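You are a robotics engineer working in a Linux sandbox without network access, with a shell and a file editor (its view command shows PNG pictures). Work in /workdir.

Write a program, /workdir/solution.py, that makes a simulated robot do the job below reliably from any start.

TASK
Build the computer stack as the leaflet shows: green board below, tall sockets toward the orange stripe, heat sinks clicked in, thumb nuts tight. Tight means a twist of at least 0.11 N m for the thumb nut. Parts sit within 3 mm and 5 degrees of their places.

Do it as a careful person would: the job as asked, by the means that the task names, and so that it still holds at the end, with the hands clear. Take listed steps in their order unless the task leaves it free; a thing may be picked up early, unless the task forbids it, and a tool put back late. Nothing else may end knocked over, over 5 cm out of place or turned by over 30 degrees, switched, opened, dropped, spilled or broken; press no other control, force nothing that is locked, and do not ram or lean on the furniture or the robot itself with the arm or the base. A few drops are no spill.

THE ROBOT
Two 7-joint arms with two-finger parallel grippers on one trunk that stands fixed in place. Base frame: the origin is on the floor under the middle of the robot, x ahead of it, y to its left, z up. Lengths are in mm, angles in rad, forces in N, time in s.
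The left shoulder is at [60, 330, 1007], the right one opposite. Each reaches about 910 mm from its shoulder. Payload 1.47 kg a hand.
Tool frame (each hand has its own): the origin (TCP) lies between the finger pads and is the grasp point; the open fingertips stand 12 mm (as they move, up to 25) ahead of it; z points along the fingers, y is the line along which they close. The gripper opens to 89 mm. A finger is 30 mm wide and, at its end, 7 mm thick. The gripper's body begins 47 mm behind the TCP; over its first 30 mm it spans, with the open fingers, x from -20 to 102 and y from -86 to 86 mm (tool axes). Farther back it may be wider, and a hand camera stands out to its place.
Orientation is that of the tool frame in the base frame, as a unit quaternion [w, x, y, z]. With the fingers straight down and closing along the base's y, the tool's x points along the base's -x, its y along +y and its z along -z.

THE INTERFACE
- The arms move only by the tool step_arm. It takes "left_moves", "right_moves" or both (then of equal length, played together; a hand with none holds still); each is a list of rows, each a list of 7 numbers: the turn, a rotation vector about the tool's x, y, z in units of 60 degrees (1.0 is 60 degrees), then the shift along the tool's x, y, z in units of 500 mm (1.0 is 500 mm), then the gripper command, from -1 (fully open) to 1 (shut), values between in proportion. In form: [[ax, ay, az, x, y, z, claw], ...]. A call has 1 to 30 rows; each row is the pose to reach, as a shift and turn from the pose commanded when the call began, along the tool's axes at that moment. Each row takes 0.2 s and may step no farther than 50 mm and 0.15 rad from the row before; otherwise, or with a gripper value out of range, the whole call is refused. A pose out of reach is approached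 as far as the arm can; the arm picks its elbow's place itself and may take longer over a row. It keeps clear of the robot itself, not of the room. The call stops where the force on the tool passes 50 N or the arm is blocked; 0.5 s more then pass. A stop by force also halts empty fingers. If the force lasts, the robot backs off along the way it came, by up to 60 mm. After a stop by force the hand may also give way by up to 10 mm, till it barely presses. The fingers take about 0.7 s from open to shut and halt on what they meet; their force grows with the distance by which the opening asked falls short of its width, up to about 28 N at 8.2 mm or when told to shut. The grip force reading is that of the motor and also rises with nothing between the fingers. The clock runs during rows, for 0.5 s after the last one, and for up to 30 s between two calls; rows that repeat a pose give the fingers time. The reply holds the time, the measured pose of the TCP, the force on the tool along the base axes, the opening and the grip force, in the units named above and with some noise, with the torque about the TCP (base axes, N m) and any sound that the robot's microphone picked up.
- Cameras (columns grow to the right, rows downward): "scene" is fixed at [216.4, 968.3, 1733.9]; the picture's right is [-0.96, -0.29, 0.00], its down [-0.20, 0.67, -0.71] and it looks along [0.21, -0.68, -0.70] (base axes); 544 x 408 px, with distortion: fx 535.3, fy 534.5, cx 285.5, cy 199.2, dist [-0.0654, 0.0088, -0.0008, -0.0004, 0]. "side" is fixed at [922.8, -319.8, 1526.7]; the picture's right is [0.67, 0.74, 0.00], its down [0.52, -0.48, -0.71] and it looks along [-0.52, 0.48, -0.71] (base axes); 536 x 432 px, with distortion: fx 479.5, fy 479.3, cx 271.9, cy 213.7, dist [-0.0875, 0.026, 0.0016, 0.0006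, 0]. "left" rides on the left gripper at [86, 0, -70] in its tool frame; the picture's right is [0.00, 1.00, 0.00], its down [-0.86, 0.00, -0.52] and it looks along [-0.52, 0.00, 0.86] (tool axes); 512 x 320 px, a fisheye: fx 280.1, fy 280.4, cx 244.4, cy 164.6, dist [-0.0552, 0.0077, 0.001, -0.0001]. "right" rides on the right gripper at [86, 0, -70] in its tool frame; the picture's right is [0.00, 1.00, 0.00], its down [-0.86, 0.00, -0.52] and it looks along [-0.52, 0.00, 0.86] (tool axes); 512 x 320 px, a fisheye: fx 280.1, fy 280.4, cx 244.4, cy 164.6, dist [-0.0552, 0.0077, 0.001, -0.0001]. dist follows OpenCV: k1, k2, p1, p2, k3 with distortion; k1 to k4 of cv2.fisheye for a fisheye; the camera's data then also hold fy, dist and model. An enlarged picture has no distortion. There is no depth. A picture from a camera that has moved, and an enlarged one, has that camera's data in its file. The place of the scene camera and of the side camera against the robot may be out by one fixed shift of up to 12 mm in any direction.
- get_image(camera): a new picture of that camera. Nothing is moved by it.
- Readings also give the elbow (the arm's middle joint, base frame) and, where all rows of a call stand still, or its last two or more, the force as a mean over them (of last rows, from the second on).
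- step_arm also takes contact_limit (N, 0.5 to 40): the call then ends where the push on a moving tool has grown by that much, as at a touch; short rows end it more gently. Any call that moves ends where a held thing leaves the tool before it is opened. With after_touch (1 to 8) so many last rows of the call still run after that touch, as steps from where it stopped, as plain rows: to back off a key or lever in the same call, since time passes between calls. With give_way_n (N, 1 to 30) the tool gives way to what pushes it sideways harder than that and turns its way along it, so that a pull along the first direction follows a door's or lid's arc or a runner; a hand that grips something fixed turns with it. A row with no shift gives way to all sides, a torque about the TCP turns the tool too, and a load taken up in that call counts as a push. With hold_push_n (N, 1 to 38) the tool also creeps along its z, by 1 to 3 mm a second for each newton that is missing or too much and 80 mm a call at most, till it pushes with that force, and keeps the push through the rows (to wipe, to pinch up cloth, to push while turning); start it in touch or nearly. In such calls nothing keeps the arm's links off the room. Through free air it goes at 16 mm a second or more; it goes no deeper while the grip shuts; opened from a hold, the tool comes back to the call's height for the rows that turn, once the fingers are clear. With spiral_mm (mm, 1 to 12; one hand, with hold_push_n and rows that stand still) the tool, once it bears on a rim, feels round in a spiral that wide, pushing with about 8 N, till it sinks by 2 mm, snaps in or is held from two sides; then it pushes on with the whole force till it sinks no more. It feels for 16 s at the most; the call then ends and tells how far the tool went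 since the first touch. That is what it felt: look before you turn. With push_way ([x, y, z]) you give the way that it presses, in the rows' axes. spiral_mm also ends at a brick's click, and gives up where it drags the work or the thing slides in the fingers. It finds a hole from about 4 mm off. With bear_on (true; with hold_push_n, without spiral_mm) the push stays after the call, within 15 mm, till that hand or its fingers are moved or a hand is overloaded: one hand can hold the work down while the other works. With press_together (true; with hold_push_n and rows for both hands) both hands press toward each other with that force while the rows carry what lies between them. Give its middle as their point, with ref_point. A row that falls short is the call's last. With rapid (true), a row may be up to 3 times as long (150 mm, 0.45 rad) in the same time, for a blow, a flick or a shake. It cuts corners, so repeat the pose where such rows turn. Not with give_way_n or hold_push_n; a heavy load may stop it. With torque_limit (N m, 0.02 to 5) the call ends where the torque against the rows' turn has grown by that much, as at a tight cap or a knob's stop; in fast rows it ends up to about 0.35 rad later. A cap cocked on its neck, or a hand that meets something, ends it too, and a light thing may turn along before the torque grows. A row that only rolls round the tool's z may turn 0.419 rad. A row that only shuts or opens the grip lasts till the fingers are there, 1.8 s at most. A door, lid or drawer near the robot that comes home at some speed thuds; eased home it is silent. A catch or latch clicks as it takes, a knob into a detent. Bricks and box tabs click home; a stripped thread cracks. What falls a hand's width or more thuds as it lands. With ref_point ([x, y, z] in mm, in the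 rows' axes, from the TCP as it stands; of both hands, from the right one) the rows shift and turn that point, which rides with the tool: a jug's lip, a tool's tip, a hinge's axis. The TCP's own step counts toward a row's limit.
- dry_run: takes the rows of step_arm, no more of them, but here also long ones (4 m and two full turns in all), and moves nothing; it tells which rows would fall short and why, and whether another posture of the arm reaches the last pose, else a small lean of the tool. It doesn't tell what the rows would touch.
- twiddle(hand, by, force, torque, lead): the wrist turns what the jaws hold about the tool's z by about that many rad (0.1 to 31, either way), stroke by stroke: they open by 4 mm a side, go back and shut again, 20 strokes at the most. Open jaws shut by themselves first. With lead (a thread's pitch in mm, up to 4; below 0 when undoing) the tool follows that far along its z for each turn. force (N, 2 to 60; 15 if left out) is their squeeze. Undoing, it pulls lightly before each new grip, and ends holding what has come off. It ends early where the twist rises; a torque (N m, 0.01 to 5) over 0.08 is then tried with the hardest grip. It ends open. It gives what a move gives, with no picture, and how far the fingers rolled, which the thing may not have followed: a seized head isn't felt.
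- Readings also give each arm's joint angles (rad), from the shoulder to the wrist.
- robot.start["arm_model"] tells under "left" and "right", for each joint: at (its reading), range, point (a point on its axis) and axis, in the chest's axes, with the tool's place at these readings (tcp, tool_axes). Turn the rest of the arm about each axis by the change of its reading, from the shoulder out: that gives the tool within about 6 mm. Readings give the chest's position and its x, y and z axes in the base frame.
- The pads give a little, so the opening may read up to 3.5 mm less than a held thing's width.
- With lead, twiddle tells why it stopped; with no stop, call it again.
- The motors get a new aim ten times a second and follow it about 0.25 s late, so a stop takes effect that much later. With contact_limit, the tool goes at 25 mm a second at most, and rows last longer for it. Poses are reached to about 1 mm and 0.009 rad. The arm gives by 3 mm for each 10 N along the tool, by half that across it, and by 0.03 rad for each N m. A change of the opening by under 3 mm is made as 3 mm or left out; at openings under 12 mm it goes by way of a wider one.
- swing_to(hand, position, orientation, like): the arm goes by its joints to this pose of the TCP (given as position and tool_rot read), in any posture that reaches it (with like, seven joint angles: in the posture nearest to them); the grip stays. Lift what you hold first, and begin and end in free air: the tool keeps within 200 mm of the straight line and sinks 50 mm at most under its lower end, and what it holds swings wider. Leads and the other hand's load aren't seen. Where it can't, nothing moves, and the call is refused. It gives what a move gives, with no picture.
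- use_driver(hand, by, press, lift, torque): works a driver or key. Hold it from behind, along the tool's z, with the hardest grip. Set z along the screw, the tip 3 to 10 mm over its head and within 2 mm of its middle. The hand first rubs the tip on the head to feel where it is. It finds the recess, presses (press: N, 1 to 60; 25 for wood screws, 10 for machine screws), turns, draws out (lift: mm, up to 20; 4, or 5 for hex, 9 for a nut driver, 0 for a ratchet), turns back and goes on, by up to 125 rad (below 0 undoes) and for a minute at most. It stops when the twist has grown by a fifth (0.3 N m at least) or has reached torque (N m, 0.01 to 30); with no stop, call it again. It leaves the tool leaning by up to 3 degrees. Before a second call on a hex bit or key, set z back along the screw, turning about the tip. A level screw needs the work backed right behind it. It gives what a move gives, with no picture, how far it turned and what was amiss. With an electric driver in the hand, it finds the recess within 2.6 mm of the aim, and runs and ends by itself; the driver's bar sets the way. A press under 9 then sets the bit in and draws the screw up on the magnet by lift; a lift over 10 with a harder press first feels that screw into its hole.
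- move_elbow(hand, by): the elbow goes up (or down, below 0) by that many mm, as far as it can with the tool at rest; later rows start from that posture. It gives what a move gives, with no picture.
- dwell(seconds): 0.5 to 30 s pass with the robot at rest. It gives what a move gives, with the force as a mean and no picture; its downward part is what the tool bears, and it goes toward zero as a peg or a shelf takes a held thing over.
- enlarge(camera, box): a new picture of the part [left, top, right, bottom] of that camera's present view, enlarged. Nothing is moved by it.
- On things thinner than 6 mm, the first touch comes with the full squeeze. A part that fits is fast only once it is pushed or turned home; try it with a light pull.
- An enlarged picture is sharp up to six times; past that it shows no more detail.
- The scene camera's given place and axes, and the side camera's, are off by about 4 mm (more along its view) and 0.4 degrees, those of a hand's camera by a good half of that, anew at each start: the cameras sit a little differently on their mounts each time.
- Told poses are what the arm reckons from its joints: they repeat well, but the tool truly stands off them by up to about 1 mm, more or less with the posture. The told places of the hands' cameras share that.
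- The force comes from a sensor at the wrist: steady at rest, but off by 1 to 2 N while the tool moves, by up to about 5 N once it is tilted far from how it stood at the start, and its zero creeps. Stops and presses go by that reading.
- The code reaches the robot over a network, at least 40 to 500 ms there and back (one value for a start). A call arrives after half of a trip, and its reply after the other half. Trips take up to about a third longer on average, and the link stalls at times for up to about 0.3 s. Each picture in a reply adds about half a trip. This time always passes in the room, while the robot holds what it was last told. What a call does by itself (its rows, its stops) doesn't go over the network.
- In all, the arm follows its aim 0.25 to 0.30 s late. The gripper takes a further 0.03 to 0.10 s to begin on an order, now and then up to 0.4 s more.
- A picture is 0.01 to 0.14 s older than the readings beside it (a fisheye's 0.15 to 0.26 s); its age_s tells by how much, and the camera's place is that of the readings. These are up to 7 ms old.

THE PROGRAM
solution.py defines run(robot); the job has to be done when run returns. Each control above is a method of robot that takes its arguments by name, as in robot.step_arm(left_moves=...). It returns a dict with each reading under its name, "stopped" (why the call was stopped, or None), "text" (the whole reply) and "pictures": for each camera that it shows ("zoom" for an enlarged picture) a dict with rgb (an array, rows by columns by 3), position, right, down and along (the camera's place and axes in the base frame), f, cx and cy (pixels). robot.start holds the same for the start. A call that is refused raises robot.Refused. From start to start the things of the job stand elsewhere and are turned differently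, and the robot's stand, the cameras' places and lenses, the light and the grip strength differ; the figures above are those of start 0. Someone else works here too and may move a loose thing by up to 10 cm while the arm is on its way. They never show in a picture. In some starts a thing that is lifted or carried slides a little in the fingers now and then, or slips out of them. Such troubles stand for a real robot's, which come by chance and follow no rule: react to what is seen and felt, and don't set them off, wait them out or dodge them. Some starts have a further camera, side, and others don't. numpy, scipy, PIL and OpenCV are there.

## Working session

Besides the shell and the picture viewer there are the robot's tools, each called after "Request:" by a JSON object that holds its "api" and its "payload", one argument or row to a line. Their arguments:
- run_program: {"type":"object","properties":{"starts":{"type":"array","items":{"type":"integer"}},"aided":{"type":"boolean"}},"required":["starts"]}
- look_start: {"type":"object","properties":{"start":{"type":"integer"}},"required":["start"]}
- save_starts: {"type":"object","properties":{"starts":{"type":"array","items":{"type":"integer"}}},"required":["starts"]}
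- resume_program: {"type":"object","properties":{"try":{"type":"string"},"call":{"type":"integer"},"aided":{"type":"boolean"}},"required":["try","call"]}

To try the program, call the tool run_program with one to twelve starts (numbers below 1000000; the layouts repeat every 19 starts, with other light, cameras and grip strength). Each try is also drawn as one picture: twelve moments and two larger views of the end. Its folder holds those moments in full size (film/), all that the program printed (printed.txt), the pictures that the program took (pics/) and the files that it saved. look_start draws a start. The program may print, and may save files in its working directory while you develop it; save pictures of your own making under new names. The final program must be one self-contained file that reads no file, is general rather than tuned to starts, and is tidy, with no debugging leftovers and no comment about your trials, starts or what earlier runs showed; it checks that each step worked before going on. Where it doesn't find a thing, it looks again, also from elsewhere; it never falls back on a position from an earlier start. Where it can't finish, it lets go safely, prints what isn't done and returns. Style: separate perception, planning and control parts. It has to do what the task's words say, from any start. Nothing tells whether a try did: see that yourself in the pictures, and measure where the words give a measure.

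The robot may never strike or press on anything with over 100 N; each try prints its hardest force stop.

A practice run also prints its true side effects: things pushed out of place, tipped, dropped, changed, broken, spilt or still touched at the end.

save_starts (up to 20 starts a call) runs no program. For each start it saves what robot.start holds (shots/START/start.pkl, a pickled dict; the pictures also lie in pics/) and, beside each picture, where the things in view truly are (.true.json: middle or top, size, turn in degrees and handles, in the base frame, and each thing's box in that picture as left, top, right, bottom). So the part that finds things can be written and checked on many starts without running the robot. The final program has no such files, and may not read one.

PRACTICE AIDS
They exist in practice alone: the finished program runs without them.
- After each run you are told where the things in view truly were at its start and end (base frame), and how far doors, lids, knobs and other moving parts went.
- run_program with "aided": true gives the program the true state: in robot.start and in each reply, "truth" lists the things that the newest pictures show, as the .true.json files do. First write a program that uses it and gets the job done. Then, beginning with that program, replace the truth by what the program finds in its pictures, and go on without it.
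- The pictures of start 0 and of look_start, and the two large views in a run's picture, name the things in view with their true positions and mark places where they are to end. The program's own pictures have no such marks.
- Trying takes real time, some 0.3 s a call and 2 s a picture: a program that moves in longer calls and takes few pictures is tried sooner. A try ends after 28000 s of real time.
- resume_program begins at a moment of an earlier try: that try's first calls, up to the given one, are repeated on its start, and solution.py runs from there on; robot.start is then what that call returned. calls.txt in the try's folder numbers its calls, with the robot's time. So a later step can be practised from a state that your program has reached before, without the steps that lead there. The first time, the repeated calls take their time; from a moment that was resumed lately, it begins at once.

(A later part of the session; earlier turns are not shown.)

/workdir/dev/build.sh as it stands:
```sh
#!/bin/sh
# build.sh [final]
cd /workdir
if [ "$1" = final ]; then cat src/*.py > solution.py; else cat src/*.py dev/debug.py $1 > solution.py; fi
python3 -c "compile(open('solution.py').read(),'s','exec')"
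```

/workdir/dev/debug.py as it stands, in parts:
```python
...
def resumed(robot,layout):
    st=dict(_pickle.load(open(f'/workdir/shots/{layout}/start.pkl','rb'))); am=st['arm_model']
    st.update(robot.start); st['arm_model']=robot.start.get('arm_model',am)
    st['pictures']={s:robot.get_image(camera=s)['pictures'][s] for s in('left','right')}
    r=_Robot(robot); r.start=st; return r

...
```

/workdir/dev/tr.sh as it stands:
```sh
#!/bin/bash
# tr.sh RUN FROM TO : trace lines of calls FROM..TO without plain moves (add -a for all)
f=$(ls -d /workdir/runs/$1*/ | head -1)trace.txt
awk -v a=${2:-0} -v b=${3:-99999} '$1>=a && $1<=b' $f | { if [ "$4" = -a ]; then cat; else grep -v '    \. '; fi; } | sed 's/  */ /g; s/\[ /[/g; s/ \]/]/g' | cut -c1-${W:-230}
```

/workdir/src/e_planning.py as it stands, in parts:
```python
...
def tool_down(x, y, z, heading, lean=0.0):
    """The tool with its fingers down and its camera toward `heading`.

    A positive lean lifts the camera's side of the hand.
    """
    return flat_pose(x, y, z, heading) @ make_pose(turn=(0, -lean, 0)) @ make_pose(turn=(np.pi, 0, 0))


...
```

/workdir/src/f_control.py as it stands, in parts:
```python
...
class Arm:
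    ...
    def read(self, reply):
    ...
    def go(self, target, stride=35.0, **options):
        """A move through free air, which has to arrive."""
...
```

Request:
{"api": "run_program", "payload": {
  "starts": [19,20,21,23,24,25]
}}

```text
start 19: the program ran to its end; ended at 1710 s after 790 calls; force stops 0; side effects: none; picture: runs/029_start19/film.png
truly, at the start (base frame, mm): stack base middle [432.0, 106.0, 772.0], turned 138.0 degrees; green circuit board middle [387.0, 251.0, 765.0], turned -92.0 degrees; purple circuit board middle [487.0, 248.0, 765.0], turned -92.0 degrees; brass sleeve middle [304.0, -46.0, 763.0], turned -80.0 degrees; brass sleeve middle [347.0, -38.0, 763.0], turned -80.0 degrees; brass sleeve middle [390.0, -31.0, 763.0], turned -80.0 degrees; brass sleeve middle [434.0, -23.0, 763.0], turned -80.0 degrees; heat sink middle [512.0, -11.0, 748.0], turned 131.0 degrees; heat sink middle [638.0, 115.0, 748.0], turned -76.0 degrees; thumb nut middle [311.0, -91.0, 760.0], turned 100.0 degrees; thumb nut middle [355.0, -84.0, 760.0], turned 100.0 degrees; thumb nut middle [398.0, -76.0, 760.0], turned 100.0 degrees; thumb nut middle [442.0, -69.0, 760.0], turned 100.0 degrees; board rest middle [437.0, 250.0, 748.0], turned -92.0 degrees; peg holder middle [373.0, -57.0, 748.0], turned -80.0 degrees; folded orange t-shirt middle [395.0, 445.0, 771.0], turned -89.0 degrees
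truly, at the end (base frame, mm): stack base middle [431.0, 107.0, 772.0], turned 135.0 degrees; green circuit board middle [431.0, 107.0, 770.0], turned 135.0 degrees; purple circuit board middle [431.0, 107.0, 801.0], turned 135.0 degrees; brass sleeve middle [387.0, 118.0, 779.0], turned -66.0 degrees; brass sleeve middle [442.0, 62.0, 779.0], turned -66.0 degrees; brass sleeve middle [420.0, 152.0, 779.0], turned -68.0 degrees; brass sleeve middle [475.0, 96.0, 778.0], turned -65.0 degrees; heat sink middle [431.0, 106.0, 773.0], turned 135.0 degrees; heat sink middle [431.0, 107.0, 805.0], turned 45.0 degrees; thumb nut middle [421.0, 152.0, 807.0], turned 128.0 degrees; thumb nut middle [442.0, 63.0, 807.0], turned 66.0 degrees; thumb nut middle [476.0, 96.0, 807.0], turned 9.0 degrees; thumb nut middle [387.0, 118.0, 807.0], turned 141.0 degrees; folded orange t-shirt middle [395.0, 445.0, 771.0], turned -89.0 degrees; folded orange t-shirt middle [405.0, 450.0, 750.0], turned -91.0 degrees; board rest middle [437.0, 250.0, 748.0], turned -92.0 degrees
green board: DEV way 1
sleeve 3: DEV lift 2
upper heat sink: the heat sink is not where it was
upper heat sink: DEV way 2
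thumb nut 4: DEV way 0
elbow 1098.1 2.162

start 20: the program ran to its end; ended at 245 s after 191 calls; force stops 0; side effects: none; picture: runs/029_start20/film.png
truly, at the start (base frame, mm): stack base middle [538.0, 2.0, 772.0], turned -122.0 degrees; green circuit board middle [388.0, 172.0, 765.0], turned -89.0 degrees; purple circuit board middle [488.0, 174.0, 765.0], turned -89.0 degrees; brass sleeve middle [442.0, -144.0, 763.0], turned -93.0 degrees; brass sleeve middle [486.0, -147.0, 763.0], turned -93.0 degrees; brass sleeve middle [530.0, -149.0, 763.0], turned -93.0 degrees; brass sleeve middle [574.0, -152.0, 763.0], turned -93.0 degrees; heat sink middle [403.0, 19.0, 748.0], turned 163.0 degrees; heat sink middle [632.0, -146.0, 748.0], turned -18.0 degrees; thumb nut middle [439.0, -190.0, 760.0], turned 87.0 degrees; thumb nut middle [483.0, -193.0, 760.0], turned 87.0 degrees; thumb nut middle [527.0, -195.0, 760.0], turned 87.0 degrees; thumb nut middle [571.0, -198.0, 760.0], turned 87.0 degrees; board rest middle [438.0, 174.0, 748.0], turned -89.0 degrees; folded orange t-shirt middle [445.0, 345.0, 771.0], turned -89.0 degrees; folded orange t-shirt middle [455.0, 350.0, 750.0], turned -91.0 degrees
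truly, at the end (base frame, mm): stack base middle [538.0, 2.0, 772.0], turned -122.0 degrees; green circuit board middle [538.0, 1.0, 770.0], turned -122.0 degrees; purple circuit board middle [488.0, 174.0, 765.0], turned -89.0 degrees; brass sleeve middle [442.0, -144.0, 763.0], turned -93.0 degrees; brass sleeve middle [486.0, -147.0, 763.0], turned -93.0 degrees; brass sleeve middle [530.0, -149.0, 763.0], turned -93.0 degrees; brass sleeve middle [574.0, -152.0, 763.0], turned -93.0 degrees; heat sink middle [409.0, 10.0, 748.0], turned -30.0 degrees; heat sink middle [632.0, -146.0, 748.0], turned -18.0 degrees; thumb nut middle [439.0, -190.0, 760.0], turned 87.0 degrees; thumb nut middle [483.0, -193.0, 760.0], turned 87.0 degrees; thumb nut middle [527.0, -195.0, 760.0], turned 87.0 degrees; thumb nut middle [571.0, -198.0, 760.0], turned 87.0 degrees; folded orange t-shirt middle [445.0, 345.0, 771.0], turned -89.0 degrees; folded orange t-shirt middle [455.0, 350.0, 750.0], turned -91.0 degrees; orange t-shirt middle [427.0, 636.0, 766.0], its own corners (two of the hem, then the upper outer ends) [[410.0, 644.0, 741.0], [444.0, 586.0, 741.0], [466.0, 549.0, 745.0], [361.0, 709.0, 741.0]], the middle of its top edge [428.0, 521.0, 741.0], 24% lying open
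lower heat sink: DEV way 2
lower heat sink: the arm does not get there
lower heat sink: the arm does not get there
lower heat sink: the arm does not get there
lower heat sink: the arm does not get there
lower heat sink: the arm does not get there
lower heat sink: the arm does not get there
letting go: the arm does not get there
letting go: the arm does not get there
letting go: the arm does not get there
Not done: lower heat sink, sleeve 1, sleeve 2, sleeve 3, sleeve 4, purple board, upper heat sink, thumb nut 1, thumb nut 2, thumb nut 3, thumb nut 4
elbow 1192.9 1.791

start 21: the program ran to its end; ended at 1318 s after 681 calls; force stops 0; side effects: none; picture: runs/029_start21/film.png
truly, at the start (base frame, mm): stack base middle [456.0, 59.0, 772.0], turned -21.0 degrees; green circuit board middle [329.0, 207.0, 765.0], turned -88.0 degrees; purple circuit board middle [429.0, 210.0, 765.0], turned -88.0 degrees; brass sleeve middle [284.0, -91.0, 763.0], turned -91.0 degrees; brass sleeve middle [328.0, -92.0, 763.0], turned -91.0 degrees; brass sleeve middle [372.0, -93.0, 763.0], turned -91.0 degrees; brass sleeve middle [416.0, -94.0, 763.0], turned -91.0 degrees; heat sink middle [526.0, -97.0, 748.0], turned -88.0 degrees; heat sink middle [525.0, -147.0, 748.0], turned -136.0 degrees; thumb nut middle [283.0, -137.0, 760.0], turned 89.0 degrees; thumb nut middle [327.0, -138.0, 760.0], turned 89.0 degrees; thumb nut middle [371.0, -139.0, 760.0], turned 89.0 degrees; thumb nut middle [415.0, -140.0, 760.0], turned 89.0 degrees; board rest middle [379.0, 209.0, 748.0], turned -88.0 degrees; peg holder middle [350.0, -116.0, 748.0], turned -91.0 degrees; stack leaflet middle [739.0, 132.0, 873.0], turned -97.0 degrees
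truly, at the end (base frame, mm): stack base middle [456.0, 59.0, 772.0], turned -21.0 degrees; green circuit board middle [457.0, 58.0, 770.0], turned -21.0 degrees; purple circuit board middle [469.0, 140.0, 747.0], turned -7.0 degrees; brass sleeve middle [429.0, 94.0, 779.0], turned -45.0 degrees; brass sleeve middle [502.0, 67.0, 779.0], turned -50.0 degrees; brass sleeve middle [412.0, 50.0, 779.0], turned -74.0 degrees; brass sleeve middle [485.0, 22.0, 779.0], turned -71.0 degrees; heat sink middle [457.0, 58.0, 773.0], turned -21.0 degrees; heat sink middle [525.0, -147.0, 748.0], turned -136.0 degrees; thumb nut middle [284.0, -136.0, 760.0], turned 88.0 degrees; thumb nut middle [327.0, -138.0, 760.0], turned 89.0 degrees; thumb nut middle [371.0, -139.0, 760.0], turned 89.0 degrees; thumb nut middle [415.0, -140.0, 760.0], turned 89.0 degrees; folded orange t-shirt middle [345.0, 395.0, 771.0], turned -89.0 degrees; folded orange t-shirt middle [355.0, 399.0, 750.0], turned -91.0 degrees; orange t-shirt middle [327.0, 686.0, 766.0], its own corners (two of the hem, then the upper outer ends) [[310.0, 694.0, 741.0], [344.0, 636.0, 741.0], [366.0, 599.0, 745.0], [261.0, 759.0, 741.0]], the middle of its top edge [328.0, 571.0, 741.0], 24% lying open
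sleeve 1: DEV lift 1
purple board: DEV way 7
purple board: no purple board can be taken
purple board: no purple board can be taken
purple board: no purple board can be taken
purple board: no purple board can be taken
purple board: no purple board can be taken
purple board: no purple board can be taken
Not done: purple board, upper heat sink, thumb nut 1, thumb nut 2, thumb nut 3, thumb nut 4
elbow 1172.0 0.998

start 23: the program ran to its end; ended at 2294 s after 1014 calls; force stops 0; side effects: st nut1 on the floor; picture: runs/029_start23/film.png
truly, at the start (base frame, mm): stack base middle [601.0, -10.0, 772.0], turned 128.0 degrees; green circuit board middle [646.0, 163.0, 765.0], turned -141.0 degrees; purple circuit board middle [709.0, 85.0, 765.0], turned -141.0 degrees; brass sleeve middle [387.0, 2.0, 763.0], turned -135.0 degrees; brass sleeve middle [418.0, -29.0, 763.0], turned -135.0 degrees; brass sleeve middle [449.0, -60.0, 763.0], turned -135.0 degrees; brass sleeve middle [481.0, -91.0, 763.0], turned -135.0 degrees; heat sink middle [756.0, 28.0, 748.0], turned 51.0 degrees; heat sink middle [653.0, -108.0, 748.0], turned 164.0 degrees; thumb nut middle [355.0, -30.0, 760.0], turned 45.0 degrees; thumb nut middle [386.0, -62.0, 760.0], turned 45.0 degrees; thumb nut middle [417.0, -93.0, 760.0], turned 45.0 degrees; thumb nut middle [448.0, -124.0, 760.0], turned 45.0 degrees; peg holder middle [418.0, -61.0, 748.0], turned -135.0 degrees; board rest middle [678.0, 124.0, 748.0], turned -141.0 degrees; stack leaflet middle [876.0, -179.0, 873.0], turned -119.0 degrees
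truly, at the end (base frame, mm): stack base middle [602.0, -10.0, 772.0], turned 128.0 degrees; green circuit board middle [602.0, -9.0, 769.0], turned 128.0 degrees; purple circuit board middle [602.0, -10.0, 801.0], turned 128.0 degrees; brass sleeve middle [645.0, -26.0, 777.0], turned -167.0 degrees; brass sleeve middle [597.0, 36.0, 779.0], turned -151.0 degrees; brass sleeve middle [607.0, -55.0, 777.0], turned -119.0 degrees; brass sleeve middle [559.0, 6.0, 779.0], turned -117.0 degrees; heat sink middle [602.0, -10.0, 804.0], turned 37.0 degrees; heat sink middle [607.0, -16.0, 775.0], turned -142.0 degrees; thumb nut middle [559.0, 6.0, 808.0], turned -175.0 degrees; thumb nut middle [479.0, 7.0, 9.0], turned 28.0 degrees; thumb nut middle [607.0, -55.0, 806.0], turned 121.0 degrees; thumb nut middle [645.0, -26.0, 806.0], turned 114.0 degrees; peg holder middle [417.0, -61.0, 748.0], turned -135.0 degrees
lower heat sink: the fingers did not close on the heat sink
lower heat sink: DEV way 5
lower heat sink: the lower heat sink did not click
lower heat sink: the lower heat sink did not click
lower heat sink: the lower heat sink did not click
sleeve 2: DEV lift 1
sleeve 4: stopped in row 6 (right hand): the held thing left the tool; the commanded pose is now the measured one
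purple board: DEV way 11
thumb nut 3: DEV way 0
thumb nut 4: stopped in row 13 (left hand): the held thing left the tool; the commanded pose is now the measured one
thumb nut 4: the arm does not get there
thumb nut 4: the arm does not get there
thumb nut 4: the arm does not get there
thumb nut 4: the arm does not get there
thumb nut 4: the arm does not get there
thumb nut 4: the arm does not get there
letting go: the arm does not get there
letting go: the arm does not get there
letting go: the arm does not get there
parking: the arm does not get there
parking: the arm does not get there
Not done: thumb nut 4
elbow 1070.0 2.599

start 24: the program ran to its end; ended at 2367 s after 1078 calls; force stops 0; side effects: none; picture: runs/029_start24/film.png
truly, at the start (base frame, mm): stack base middle [427.0, 32.0, 772.0], turned 26.0 degrees; green circuit board middle [346.0, 215.0, 765.0], turned -107.0 degrees; purple circuit board middle [441.0, 186.0, 765.0], turned -107.0 degrees; brass sleeve middle [348.0, -99.0, 763.0], turned -80.0 degrees; brass sleeve middle [392.0, -91.0, 763.0], turned -80.0 degrees; brass sleeve middle [435.0, -83.0, 763.0], turned -80.0 degrees; brass sleeve middle [478.0, -76.0, 763.0], turned -80.0 degrees; heat sink middle [293.0, 32.0, 748.0], turned 20.0 degrees; heat sink middle [544.0, 77.0, 748.0], turned 142.0 degrees; thumb nut middle [356.0, -144.0, 760.0], turned 100.0 degrees; thumb nut middle [400.0, -136.0, 760.0], turned 100.0 degrees; thumb nut middle [443.0, -129.0, 760.0], turned 100.0 degrees; thumb nut middle [486.0, -121.0, 760.0], turned 100.0 degrees; board rest middle [394.0, 201.0, 748.0], turned -107.0 degrees; peg holder middle [417.0, -110.0, 748.0], turned -80.0 degrees; stack leaflet middle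 [730.0, 93.0, 873.0], turned -77.0 degrees
truly, at the end (base frame, mm): stack base middle [427.0, 32.0, 772.0], turned 25.0 degrees; green circuit board middle [428.0, 32.0, 770.0], turned 25.0 degrees; purple circuit board middle [427.0, 31.0, 801.0], turned 25.0 degrees; brass sleeve middle [453.0, 70.0, 778.0], turned -59.0 degrees; brass sleeve middle [403.0, -6.0, 779.0], turned -56.0 degrees; brass sleeve middle [473.0, 26.0, 779.0], turned -9.0 degrees; brass sleeve middle [382.0, 37.0, 779.0], turned -103.0 degrees; heat sink middle [427.0, 31.0, 805.0], turned 25.0 degrees; heat sink middle [428.0, 31.0, 773.0], turned -155.0 degrees; thumb nut middle [473.0, 27.0, 807.0], turned 71.0 degrees; thumb nut middle [402.0, -6.0, 807.0], turned 105.0 degrees; thumb nut middle [382.0, 37.0, 807.0], turned 21.0 degrees; thumb nut middle [452.0, 70.0, 807.0], turned -141.0 degrees; folded orange t-shirt middle [345.0, 395.0, 771.0], turned -89.0 degrees; folded orange t-shirt middle [355.0, 399.0, 750.0], turned -91.0 degrees; orange t-shirt middle [327.0, 686.0, 766.0], its own corners (two of the hem, then the upper outer ends) [[310.0, 694.0, 741.0], [344.0, 636.0, 741.0], [366.0, 599.0, 745.0], [261.0, 759.0, 741.0]], the middle of its top edge [328.0, 571.0, 741.0], 24% lying open
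lower heat sink: DEV lift 0
sleeve 3: DEV lift 0
purple board: DEV way 4
purple board: the part is no longer where it was in the fingers
purple board: stopped in row 5 (left hand): the held thing left the tool; the commanded pose is now the measured one
thumb nut 3: DEV way 2
elbow 989.1 2.499

start 25: the program ran to its end; ended at 1800 s after 920 calls; force stops 0; side effects: none; picture: runs/029_start25/film.png
truly, at the start (base frame, mm): stack base middle [327.0, 29.0, 772.0], turned -158.0 degrees; green circuit board middle [350.0, 220.0, 765.0], turned -90.0 degrees; purple circuit board middle [450.0, 221.0, 765.0], turned -90.0 degrees; brass sleeve middle [467.0, 41.0, 763.0], turned -111.0 degrees; brass sleeve middle [508.0, 26.0, 763.0], turned -111.0 degrees; brass sleeve middle [549.0, 10.0, 763.0], turned -111.0 degrees; brass sleeve middle [590.0, -6.0, 763.0], turned -111.0 degrees; heat sink middle [473.0, -128.0, 748.0], turned 68.0 degrees; heat sink middle [541.0, 215.0, 748.0], turned 65.0 degrees; thumb nut middle [450.0, -1.0, 760.0], turned 69.0 degrees; thumb nut middle [492.0, -17.0, 760.0], turned 69.0 degrees; thumb nut middle [533.0, -33.0, 760.0], turned 69.0 degrees; thumb nut middle [574.0, -49.0, 760.0], turned 69.0 degrees; board rest middle [400.0, 221.0, 748.0], turned -90.0 degrees; peg holder middle [520.0, -4.0, 748.0], turned -111.0 degrees; folded orange t-shirt middle [395.0, 395.0, 771.0], turned -89.0 degrees
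truly, at the end (base frame, mm): stack base middle [328.0, 29.0, 772.0], turned -157.0 degrees; green circuit board middle [329.0, 29.0, 770.0], turned -157.0 degrees; purple circuit board middle [329.0, 28.0, 801.0], turned -157.0 degrees; brass sleeve middle [466.0, 44.0, 763.0], turned -88.0 degrees; brass sleeve middle [301.0, -8.0, 779.0], turned -118.0 degrees; brass sleeve middle [354.0, 66.0, 779.0], turned -117.0 degrees; brass sleeve middle [283.0, 35.0, 779.0], turned -119.0 degrees; heat sink middle [329.0, 29.0, 773.0], turned 113.0 degrees; heat sink middle [329.0, 29.0, 805.0], turned 23.0 degrees; thumb nut middle [283.0, 36.0, 807.0], turned 99.0 degrees; thumb nut middle [302.0, -8.0, 807.0], turned 87.0 degrees; thumb nut middle [354.0, 67.0, 807.0], turned 89.0 degrees; thumb nut middle [373.0, 22.0, 807.0], turned -8.0 degrees; board rest middle [400.0, 221.0, 748.0], turned -90.0 degrees; peg holder middle [519.0, -2.0, 748.0], turned -112.0 degrees; folded orange t-shirt middle [395.0, 395.0, 771.0], turned -89.0 degrees
lower heat sink: DEV way 1
sleeve 2: DEV lift 0
purple board: DEV way 5
thumb nut 3: DEV way 1
thumb nut 4: the thumb nut is not where it was
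thumb nut 4: the thumb nut is not where it was
thumb nut 4: the thumb nut is not where it was
thumb nut 4: the fingers met something on the way to the thumb nut
thumb nut 4: the fingers met something on the way to the thumb nut
thumb nut 4: the grip shut on nothing
thumb nut 4: the arm does not get there
letting go: the arm does not get there
letting go: the arm does not get there
letting go: the arm does not get there
parking: the arm does not get there
parking: the arm does not get there
Not done: thumb nut 4
elbow 1181.0 2.021
```

```bash
cd /workdir && n=$(grep -m1 "does not get" runs/029_start20/trace.txt | awk '{print $1}'); W=130 dev/tr.sh 029_start20 $((n-14)) $((n+5)) -a | grep -v "fit_pose\|match"; grep -h " [lr] step" runs/029_start20/trace.txt | sed 's/.*\(\[ *[0-9. -]*\]\) F.* q \(.*\) e.*/\1 \2/' | awk 'NR%6==0' | sed 's/  */ /g' | head -22 | tr '\n' ';'
```

```text
 145 194.7 . l step 13 [480.3 201.4 1059.5] F [-0.1 0. -0.1] Tz 0.01 w 88.7 q 1.5 -0.3 -1.1/2.1 e1293 
 146 195.7 . l step 2 [480. 199.7 1060.6] F [0.3 -0.1 -0.1] Tz 0.0 w 88.7 q 1.5 -0.3 -1.1/2.1 e1293 
 151 202.6 . l step 18 [480.8 -51.6 1061.5] F [0.2 -0.7 -0.4] Tz 0.01 w 88.7 q 3.0 -0.7 -1.8/0.2 e1226 
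 152 203.8 . l step 6 [481.8 -63.4 1061.3] F [0. -0.1 0.2] Tz 0.01 w 88.7 q 3.1 -0.8 -1.6/0.2 e1202 
 153 204.6 . l step 5 [480.6 -64.4 1061.5] F [0.2 0. 0.] Tz 0.0 w 88.7 q 3.1 -0.9 -1.6/0.2 e1198 
 154 205.5 . l step 5 [481.7 -65. 1061.4] F [0.3 0. 0.] Tz 0.01 w 88.7 q 3.1 -0.9 -1.6/0.2 e1197 
 154 205.5 !! survey the arm does not get there
 154 205.5 !! look_for_parts the arm does not get there
 154 205.5 !! take_stock the arm does not get there
 154 205.5 > take_stock lower heat sink
 154 205.5 > free_hand
 155 206.5 . l step 2 [481.5 -65. 1061.4] F [0.1 0.1 0.1] Tz 0.01 w 88.7 q 3.1 -0.9 -1.6/0.2 e1197 
 156 207.3 . l step 5 [481.8 -64.5 1065.] F [0.2 0. -0.2] Tz 0.0 w 88.7 q 3.1 -0.9 -1.6/0.2 e1193 
 157 208.2 . l step 4 [482.2 -62.9 1068.8] F [-0.2 -0.4 -0.1] Tz 0.01 w 88.7 q 3.1 -0.9 -1.6/0.2 e1195 
 158 209.0 . l step 4 [482.8 -62.5 1071.] F [-0.1 -0.2 -0.4] Tz 0.01 w 88.7 q 3.1 -0.9 -1.6/0.2 e1195 
 158 209.0 !! free_hand the arm does not get there
 158 209.0 !! take_stock the arm does not get there
 158 209.0 > take_stock lower heat sink
 158 209.0 > free_hand
 159 210.1 . l step 2 [482.9 -62.4 1071.] F [-0.1 -0.5 -0.2] Tz 0.01 w 88.7 q 3.1 -0.9 -1.6/0.2 e1195 
[ 480.4 200.2 1060. ] 0.4 -0.1 -0.1/1.9;[541.1 2.4 868.9] 0.3 0.5 0.3/-1.4;[534.7 1.2 852.4] 0.4 0.5 0.3/-1.4;[535.1 1.7 865.5] 0.6 0.5 -0.0/-0.0;[533.8 2.1 865.3] 0.4 0.5 0.3/-2.1;[ 480.2 200.2 1061.1] 0.6 -0.1 -0.2/1.9;[387.2 172.7 775.6] 1.0 0.1 -0.5/-1.2;[537.4 1.3 866.5] 1.0 0.5 -0.4/-1.7;[537.3 1.4 826.1] 1.0 0.6 -0.4/-1.7;[537.8 1.1 781. ] 0.9 0.6 -0.4/-1.7;[403.5 18.7 818.6] 1.2 0.2 -0.5/-1.3;[537.5 1. 877.2] 1.0 0.5 -0.5/-1.7;[537.7 1.8 890.2] 1.2 0.5 -0.7/-0.3;[ 480. 199.7 1060.6] 1.5 -0.3 -1.1/2.1;[ 481.8 -64.5 1065. ] 3.1 -0.9 -1.6/0.2;[ 483.5 -60.6 1079.1] 3.1 -0.9 -1.6/0.2;[ 485.3 -57.7 1090.7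] 3.1 -0.9 -1.6/0.2;[ 487.8 -53.4 1105. ] 3.1 -0.8 -1.6/0.2;[ 489.2 -50.3 1116.4] 3.1 -0.8 -1.6/0.2;[ 490.7 -45.7 1130.9] 3.1 -0.8 -1.6/0.2;
```

```bash
cd /workdir && grep -n "wound_up\|def unwind\|mid_air" src/*.py; sed -n '/def travel/,/def park/p' src/g_job.py
```

```text
src/e_planning.py:325:def mid_air(model, tool, height):
src/f_control.py:62:    def wound_up(self):
src/f_control.py:66:    def unwind(self, target):
src/g_job.py:24:        if arm.wound_up():
src/g_job.py:25:            free = mid_air(arm.model, arm.tool, self.scene.bench + VANTAGE_HEIGHT + 50)
    def travel(self, target):
        """Goes over all that stands on the bench, and comes down with care."""
        arm = self.arm
        if arm.wound_up():
            free = mid_air(arm.model, arm.tool, self.scene.bench + VANTAGE_HEIGHT + 50)
            arm.move(raised(arm.tool, np.clip(free[2, 3] - arm.tool[2, 3], 1, 150)))
            arm.move(free)
            arm.unwind(free)
        if gap(arm.tool, target)[1] > 0.1 or flat_distance(arm.tool, target) > 3:
            for pose in self.planner.route(arm.model, arm.tool, arm.joints, target, arm.body()):
                arm.go(pose)
        if target[2, 3] < arm.tool[2, 3] - 5:
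            arm.go(target, stride=10, contact_limit=8)
        arm.go(target)

    def park(self):
```

```bash
cd /workdir && cat > dev/e12.py <<'EOF'
def run(robot):
  try:
    robot=resumed(robot,20%19); A=Arm(robot,'left'); st=robot.start
    def el():
        t=_S['t']; r=A.read(robot.move_elbow(hand='left',by=150)); print('  el',A.joints[:3],r['left_elbow'],A.tool[:3,3],'%.1fs'%(r['t']-t),r['stopped'])
    print(A.joints,st['left_elbow']); el(); el()
    for p,h in (((480,-120),-1.57),((600,30),0),((480,200),1.57),((400,50),.7),((660,200),.9),((480,-120),-1.57),((330,450),1.57),((300,66),0),((700,200),-1),((250,250),1),((480,-120),0)):
        A.go(tool_down(*p,1000,h)); print(p,A.joints[:3]); 
        if abs(A.joints[2])>.5: el()
  except Exception: print(traceback.format_exc()[-900:])
EOF
dev/build.sh dev/e12.py
```

```text
(no output)
```

Request:
{"api": "resume_program", "payload": {
  "try": "029_start20",
  "call": 146
}}

```text
start 20: the program ran to its end; ended at 243 s after 19 calls; force stops 0; side effects: none; picture: runs/030_start20/film.png
truly, at the start (base frame, mm): stack base middle [538.0, 2.0, 772.0], turned -122.0 degrees; green circuit board middle [388.0, 172.0, 765.0], turned -89.0 degrees; purple circuit board middle [488.0, 174.0, 765.0], turned -89.0 degrees; brass sleeve middle [442.0, -144.0, 763.0], turned -93.0 degrees; brass sleeve middle [486.0, -147.0, 763.0], turned -93.0 degrees; brass sleeve middle [530.0, -149.0, 763.0], turned -93.0 degrees; brass sleeve middle [574.0, -152.0, 763.0], turned -93.0 degrees; heat sink middle [403.0, 19.0, 748.0], turned 163.0 degrees; heat sink middle [632.0, -146.0, 748.0], turned -18.0 degrees; thumb nut middle [439.0, -190.0, 760.0], turned 87.0 degrees; thumb nut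 middle [483.0, -193.0, 760.0], turned 87.0 degrees; thumb nut middle [527.0, -195.0, 760.0], turned 87.0 degrees; thumb nut middle [571.0, -198.0, 760.0], turned 87.0 degrees; board rest middle [438.0, 174.0, 748.0], turned -89.0 degrees; folded orange t-shirt middle [445.0, 345.0, 771.0], turned -89.0 degrees; folded orange t-shirt middle [455.0, 350.0, 750.0], turned -91.0 degrees
truly, at the end (base frame, mm): stack base middle [538.0, 2.0, 772.0], turned -122.0 degrees; green circuit board middle [538.0, 1.0, 770.0], turned -122.0 degrees; purple circuit board middle [488.0, 174.0, 765.0], turned -89.0 degrees; brass sleeve middle [442.0, -144.0, 763.0], turned -93.0 degrees; brass sleeve middle [486.0, -147.0, 763.0], turned -93.0 degrees; brass sleeve middle [530.0, -149.0, 763.0], turned -93.0 degrees; brass sleeve middle [574.0, -152.0, 763.0], turned -93.0 degrees; heat sink middle [409.0, 10.0, 748.0], turned -30.0 degrees; heat sink middle [632.0, -146.0, 748.0], turned -18.0 degrees; thumb nut middle [439.0, -190.0, 760.0], turned 87.0 degrees; thumb nut middle [483.0, -193.0, 760.0], turned 87.0 degrees; thumb nut middle [527.0, -195.0, 760.0], turned 87.0 degrees; thumb nut middle [571.0, -198.0, 760.0], turned 87.0 degrees; peg holder middle [507.0, -171.0, 748.0], turned -93.0 degrees; stack leaflet middle [766.0, 17.0, 873.0], turned -89.0 degrees; board rest middle [438.0, 174.0, 748.0], turned -89.0 degrees
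[ 1.53 -0.32 -1.06  1.92 -0.29  1.4   2.11] [102.9, 400.9, 1292.8]
  el [ 1.36 -0.25 -0.94] [91.9, 380.1, 1299.1] [ 479.8  199.4 1060.6] 197.1s None
  el [ 0.81 -0.15 -0.46] [78.0, 344.9, 1304.1] [ 479.9  199.3 1060.3] 1.4s None
(480, -120) [ 0.85  0.51 -0.04]
(600, 30) [ 0.76  0.54 -0.36]
(480, 200) [ 0.85 -0.14 -0.52]
  el [ 0.85 -0.14 -0.52] [83.0, 343.8, 1303.1] [480.  200.2 999.4] 1.0s None
(400, 50) [ 1.12 -0.13 -0.41]
(660, 200) [ 0.62  0.57 -0.61]
  el [ 0.48  0.53 -0.38] [237.0, 260.0, 1236.0] [659.6 200.5 999.6] 1.1s None
(480, -120) [0.72 0.52 0.15]
(330, 450) [-0.09 -0.65 -0.26]
(300, 66) [ 0.62 -0.41  0.19]
(700, 200) [ 0.24  0.71 -0.07]
(250, 250) [ 0.26 -1.02  0.1 ]
(480, -120) [0.57 0.54 0.38]
```

```bash
cd /workdir && n=$(grep -m1 "DEV lift" runs/029_start25/trace.txt | awk '{print $1}'); W=150 dev/tr.sh 029_start25 $((n+5)) $((n+14)) | grep -v "STACK\|step" | head -40
```

```text
 243 332.5 fit_pose BASE 0.76 [327.83 29.1 740.42][0.01 0.13 -157.86] d [-0.4 0.3 0.] 0.0s
 243 332.5 > seen_height sleeve 2
 244 332.5 fit_pose BASE 0.79 [327.78 29.05 740.42][-0.01 0.17 -157.91] d [-0.39 0.24 0.] 0.0s
 245 332.5 fit_pose SLEEVE 0.61 [373.17 21.75 764.03][-0.18 0.3 -157.91] d [0.23 0.27 0.01] 0.0s
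 245 332.5 fit_pose SLEEVE 0.62 [373.26 21.66 765.42][0.2 0.33 -157.91] d [0.31 0.19 -1.1] 0.0s
 245 332.5 fit_pose SLEEVE 0.56 [373.14 21.72 769.28][0.4 -0.19 -157.91] d [0.19 0.24 0.26] 0.0s
 245 332.5 fit_pose SLEEVE 0.60 [373.02 21.61 771.69][-0.44 0.05 -157.91] d [0.08 0.13 0.16] 0.0s
 245 332.5 fit_pose SLEEVE 0.62 [372.97 21.47 773.6][0.17 0.36 -157.91] d [0.03 -0.01 -0.42] 0.0s
 245 332.5 fit_pose SLEEVE 0.52 [372.99 21.59 776.69][-0.14 0.38 -157.91] d [0.05 0.12 0.17] 0.0s
 245 332.5 fit_pose SLEEVE 0.54 [372.96 21.51 779.72][0.26 -0.07 -157.91] d [0.01 0.03 0.7] 0.0s
 245 332.5 fit_pose SLEEVE 0.54 [372.98 21.52 781.04][-0.52 -0.24 -157.91] d [0.03 0.04 -0.48] 0.0s
 245 332.5 fit_pose SLEEVE 0.52 [372.98 21.54 784.83][-0.28 -0.65 -157.91] d [0.03 0.06 0.81] 0.0s
 245 332.5 fit_pose SLEEVE 0.57 [373. 21.51 786.21][-0.19 -0.07 -157.91] d [0.06 0.03 -0.32] 0.0s
 245 332.5 fit_pose SLEEVE 0.52 [372.97 21.52 788.2][0.08 -0.3 -157.91] d [0.03 0.04 -0.82] 0.0s
 245 332.5 fit_pose SLEEVE 0.48 [372.97 21.5 791.26][0.13 0.26 -157.91] d [0.02 0.02 -0.26] 0.0s
 245 332.5 fit_pose SLEEVE 0.48 [372.98 21.5 793.93][0.27 0.34 -157.91] d [0.03 0.02 -0.09] 0.0s
 245 332.5 fit_pose SLEEVE 0.49 [372.96 21.5 797.58][0.28 0.14 -157.91] d [0.02 0.02 1.06] 0.0s
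 245 332.5 fit_pose SLEEVE 0.51 [372.91 21.52 799.15][-0.51 -0.08 -157.91] d [-0.04 0.04 0.13] 0.0s
 245 332.5 fit_pose SLEEVE 0.56 [372.93 21.51 801.94][-0.16 -0.5 -157.91] d [-0.02 0.03 0.42] 0.0s
 245 332.5 fit_pose SLEEVE 0.52 [372.87 21.39 803.63][0.13 0.17 -157.91] d [-0.07 -0.09 -0.39] 0.0s
 245 332.5 match SLEEVE 0.60 [373.19 21.74 764.24][-0.3 0.32 -157.91] d [0.25 0.26 0.22] 0.1s
 245 332.5 match SLEEVE 0.65 [373.26 21.66 765.41][0.2 0.33 -157.91] d [0.31 0.18 -1.11] 0.1s
 245 332.5 match SLEEVE 0.56 [373.13 21.7 769.25][0.11 0.3 -157.91] d [0.19 0.22 0.23] 0.1s
 245 332.5 < seen_height 0.0
 245 332.5 > secure sleeve 2
 245 332.5 > seen_height sleeve 2
 246 332.5 fit_pose BASE 0.78 [327.79 29.07 740.42][-0.01 0.17 -157.91] d [-0.4 0.25 0.] 0.0s
 247 332.5 fit_pose SLEEVE 0.64 [373.19 21.72 764.27][-0.12 0.22 -157.91] d [0.23 0.23 0.24] 0.0s
 247 332.5 fit_pose SLEEVE 0.63 [373.23 21.7 765.28][0.28 0.21 -157.91] d [0.27 0.2 -1.24] 0.0s
 247 332.5 fit_pose SLEEVE 0.59 [373.12 21.75 769.46][0.18 -0.29 -157.91] d [0.17 0.25 0.44] 0.0s
 247 332.5 fit_pose SLEEVE 0.61 [373.05 21.58 771.66][-0.16 0.06 -157.91] d [0.09 0.09 0.13] 0.0s
 247 332.5 fit_pose SLEEVE 0.60 [372.97 21.49 773.24][0.17 0.27 -157.91] d [0.02 -0.01 -0.78] 0.0s
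 247 332.5 fit_pose SLEEVE 0.52 [373.01 21.62 776.81][0. 0.33 -157.91] d [0.05 0.12 0.28] 0.0s
 247 332.5 fit_pose SLEEVE 0.54 [372.99 21.58 779.77][0.21 -0. -157.91] d [0.04 0.08 0.74] 0.0s
 247 332.5 fit_pose SLEEVE 0.54 [373.04 21.57 780.7][-0.25 -0.22 -157.91] d [0.08 0.07 -0.82] 0.0s
 247 332.5 fit_pose SLEEVE 0.54 [373.01 21.54 784.95][-0.29 -0.7 -157.9] d [0.05 0.04 0.93] 0.0s
 247 332.5 fit_pose SLEEVE 0.55 [373.05 21.51 786.04][0.04 0. -157.91] d [0.1 0.01 -0.49] 0.0s
 247 332.5 fit_pose SLEEVE 0.50 [373.03 21.51 788.3][0.24 -0.33 -157.91] d [0.07 0.01 -0.72] 0.0s
 247 332.5 fit_pose SLEEVE 0.47 [372.96 21.56 791.37][-0.12 0.34 -157.91] d [0. 0.06 -0.15] 0.0s
 247 332.5 fit_pose SLEEVE 0.49 [372.99 21.54 794.09][0.06 0.35 -157.91] d [0.04 0.05 0.07] 0.0s
```

```bash
cd /workdir; wc -l src/*.py; cat dev/build.sh
```

```text
   273 src/a_geometry.py
   284 src/b_parts.py
   215 src/c_picture.py
   124 src/d_finding.py
   267 src/d_scene.py
   141 src/d_stray.py
   335 src/e_planning.py
   145 src/f_control.py
   497 src/g_job.py
  2281 total
#!/bin/sh
# build.sh [final]
cd /workdir
if [ "$1" = final ]; then cat src/*.py > solution.py; else cat src/*.py dev/debug.py $1 > solution.py; fi
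python3 -c "compile(open('solution.py').read(),'s','exec')"
```

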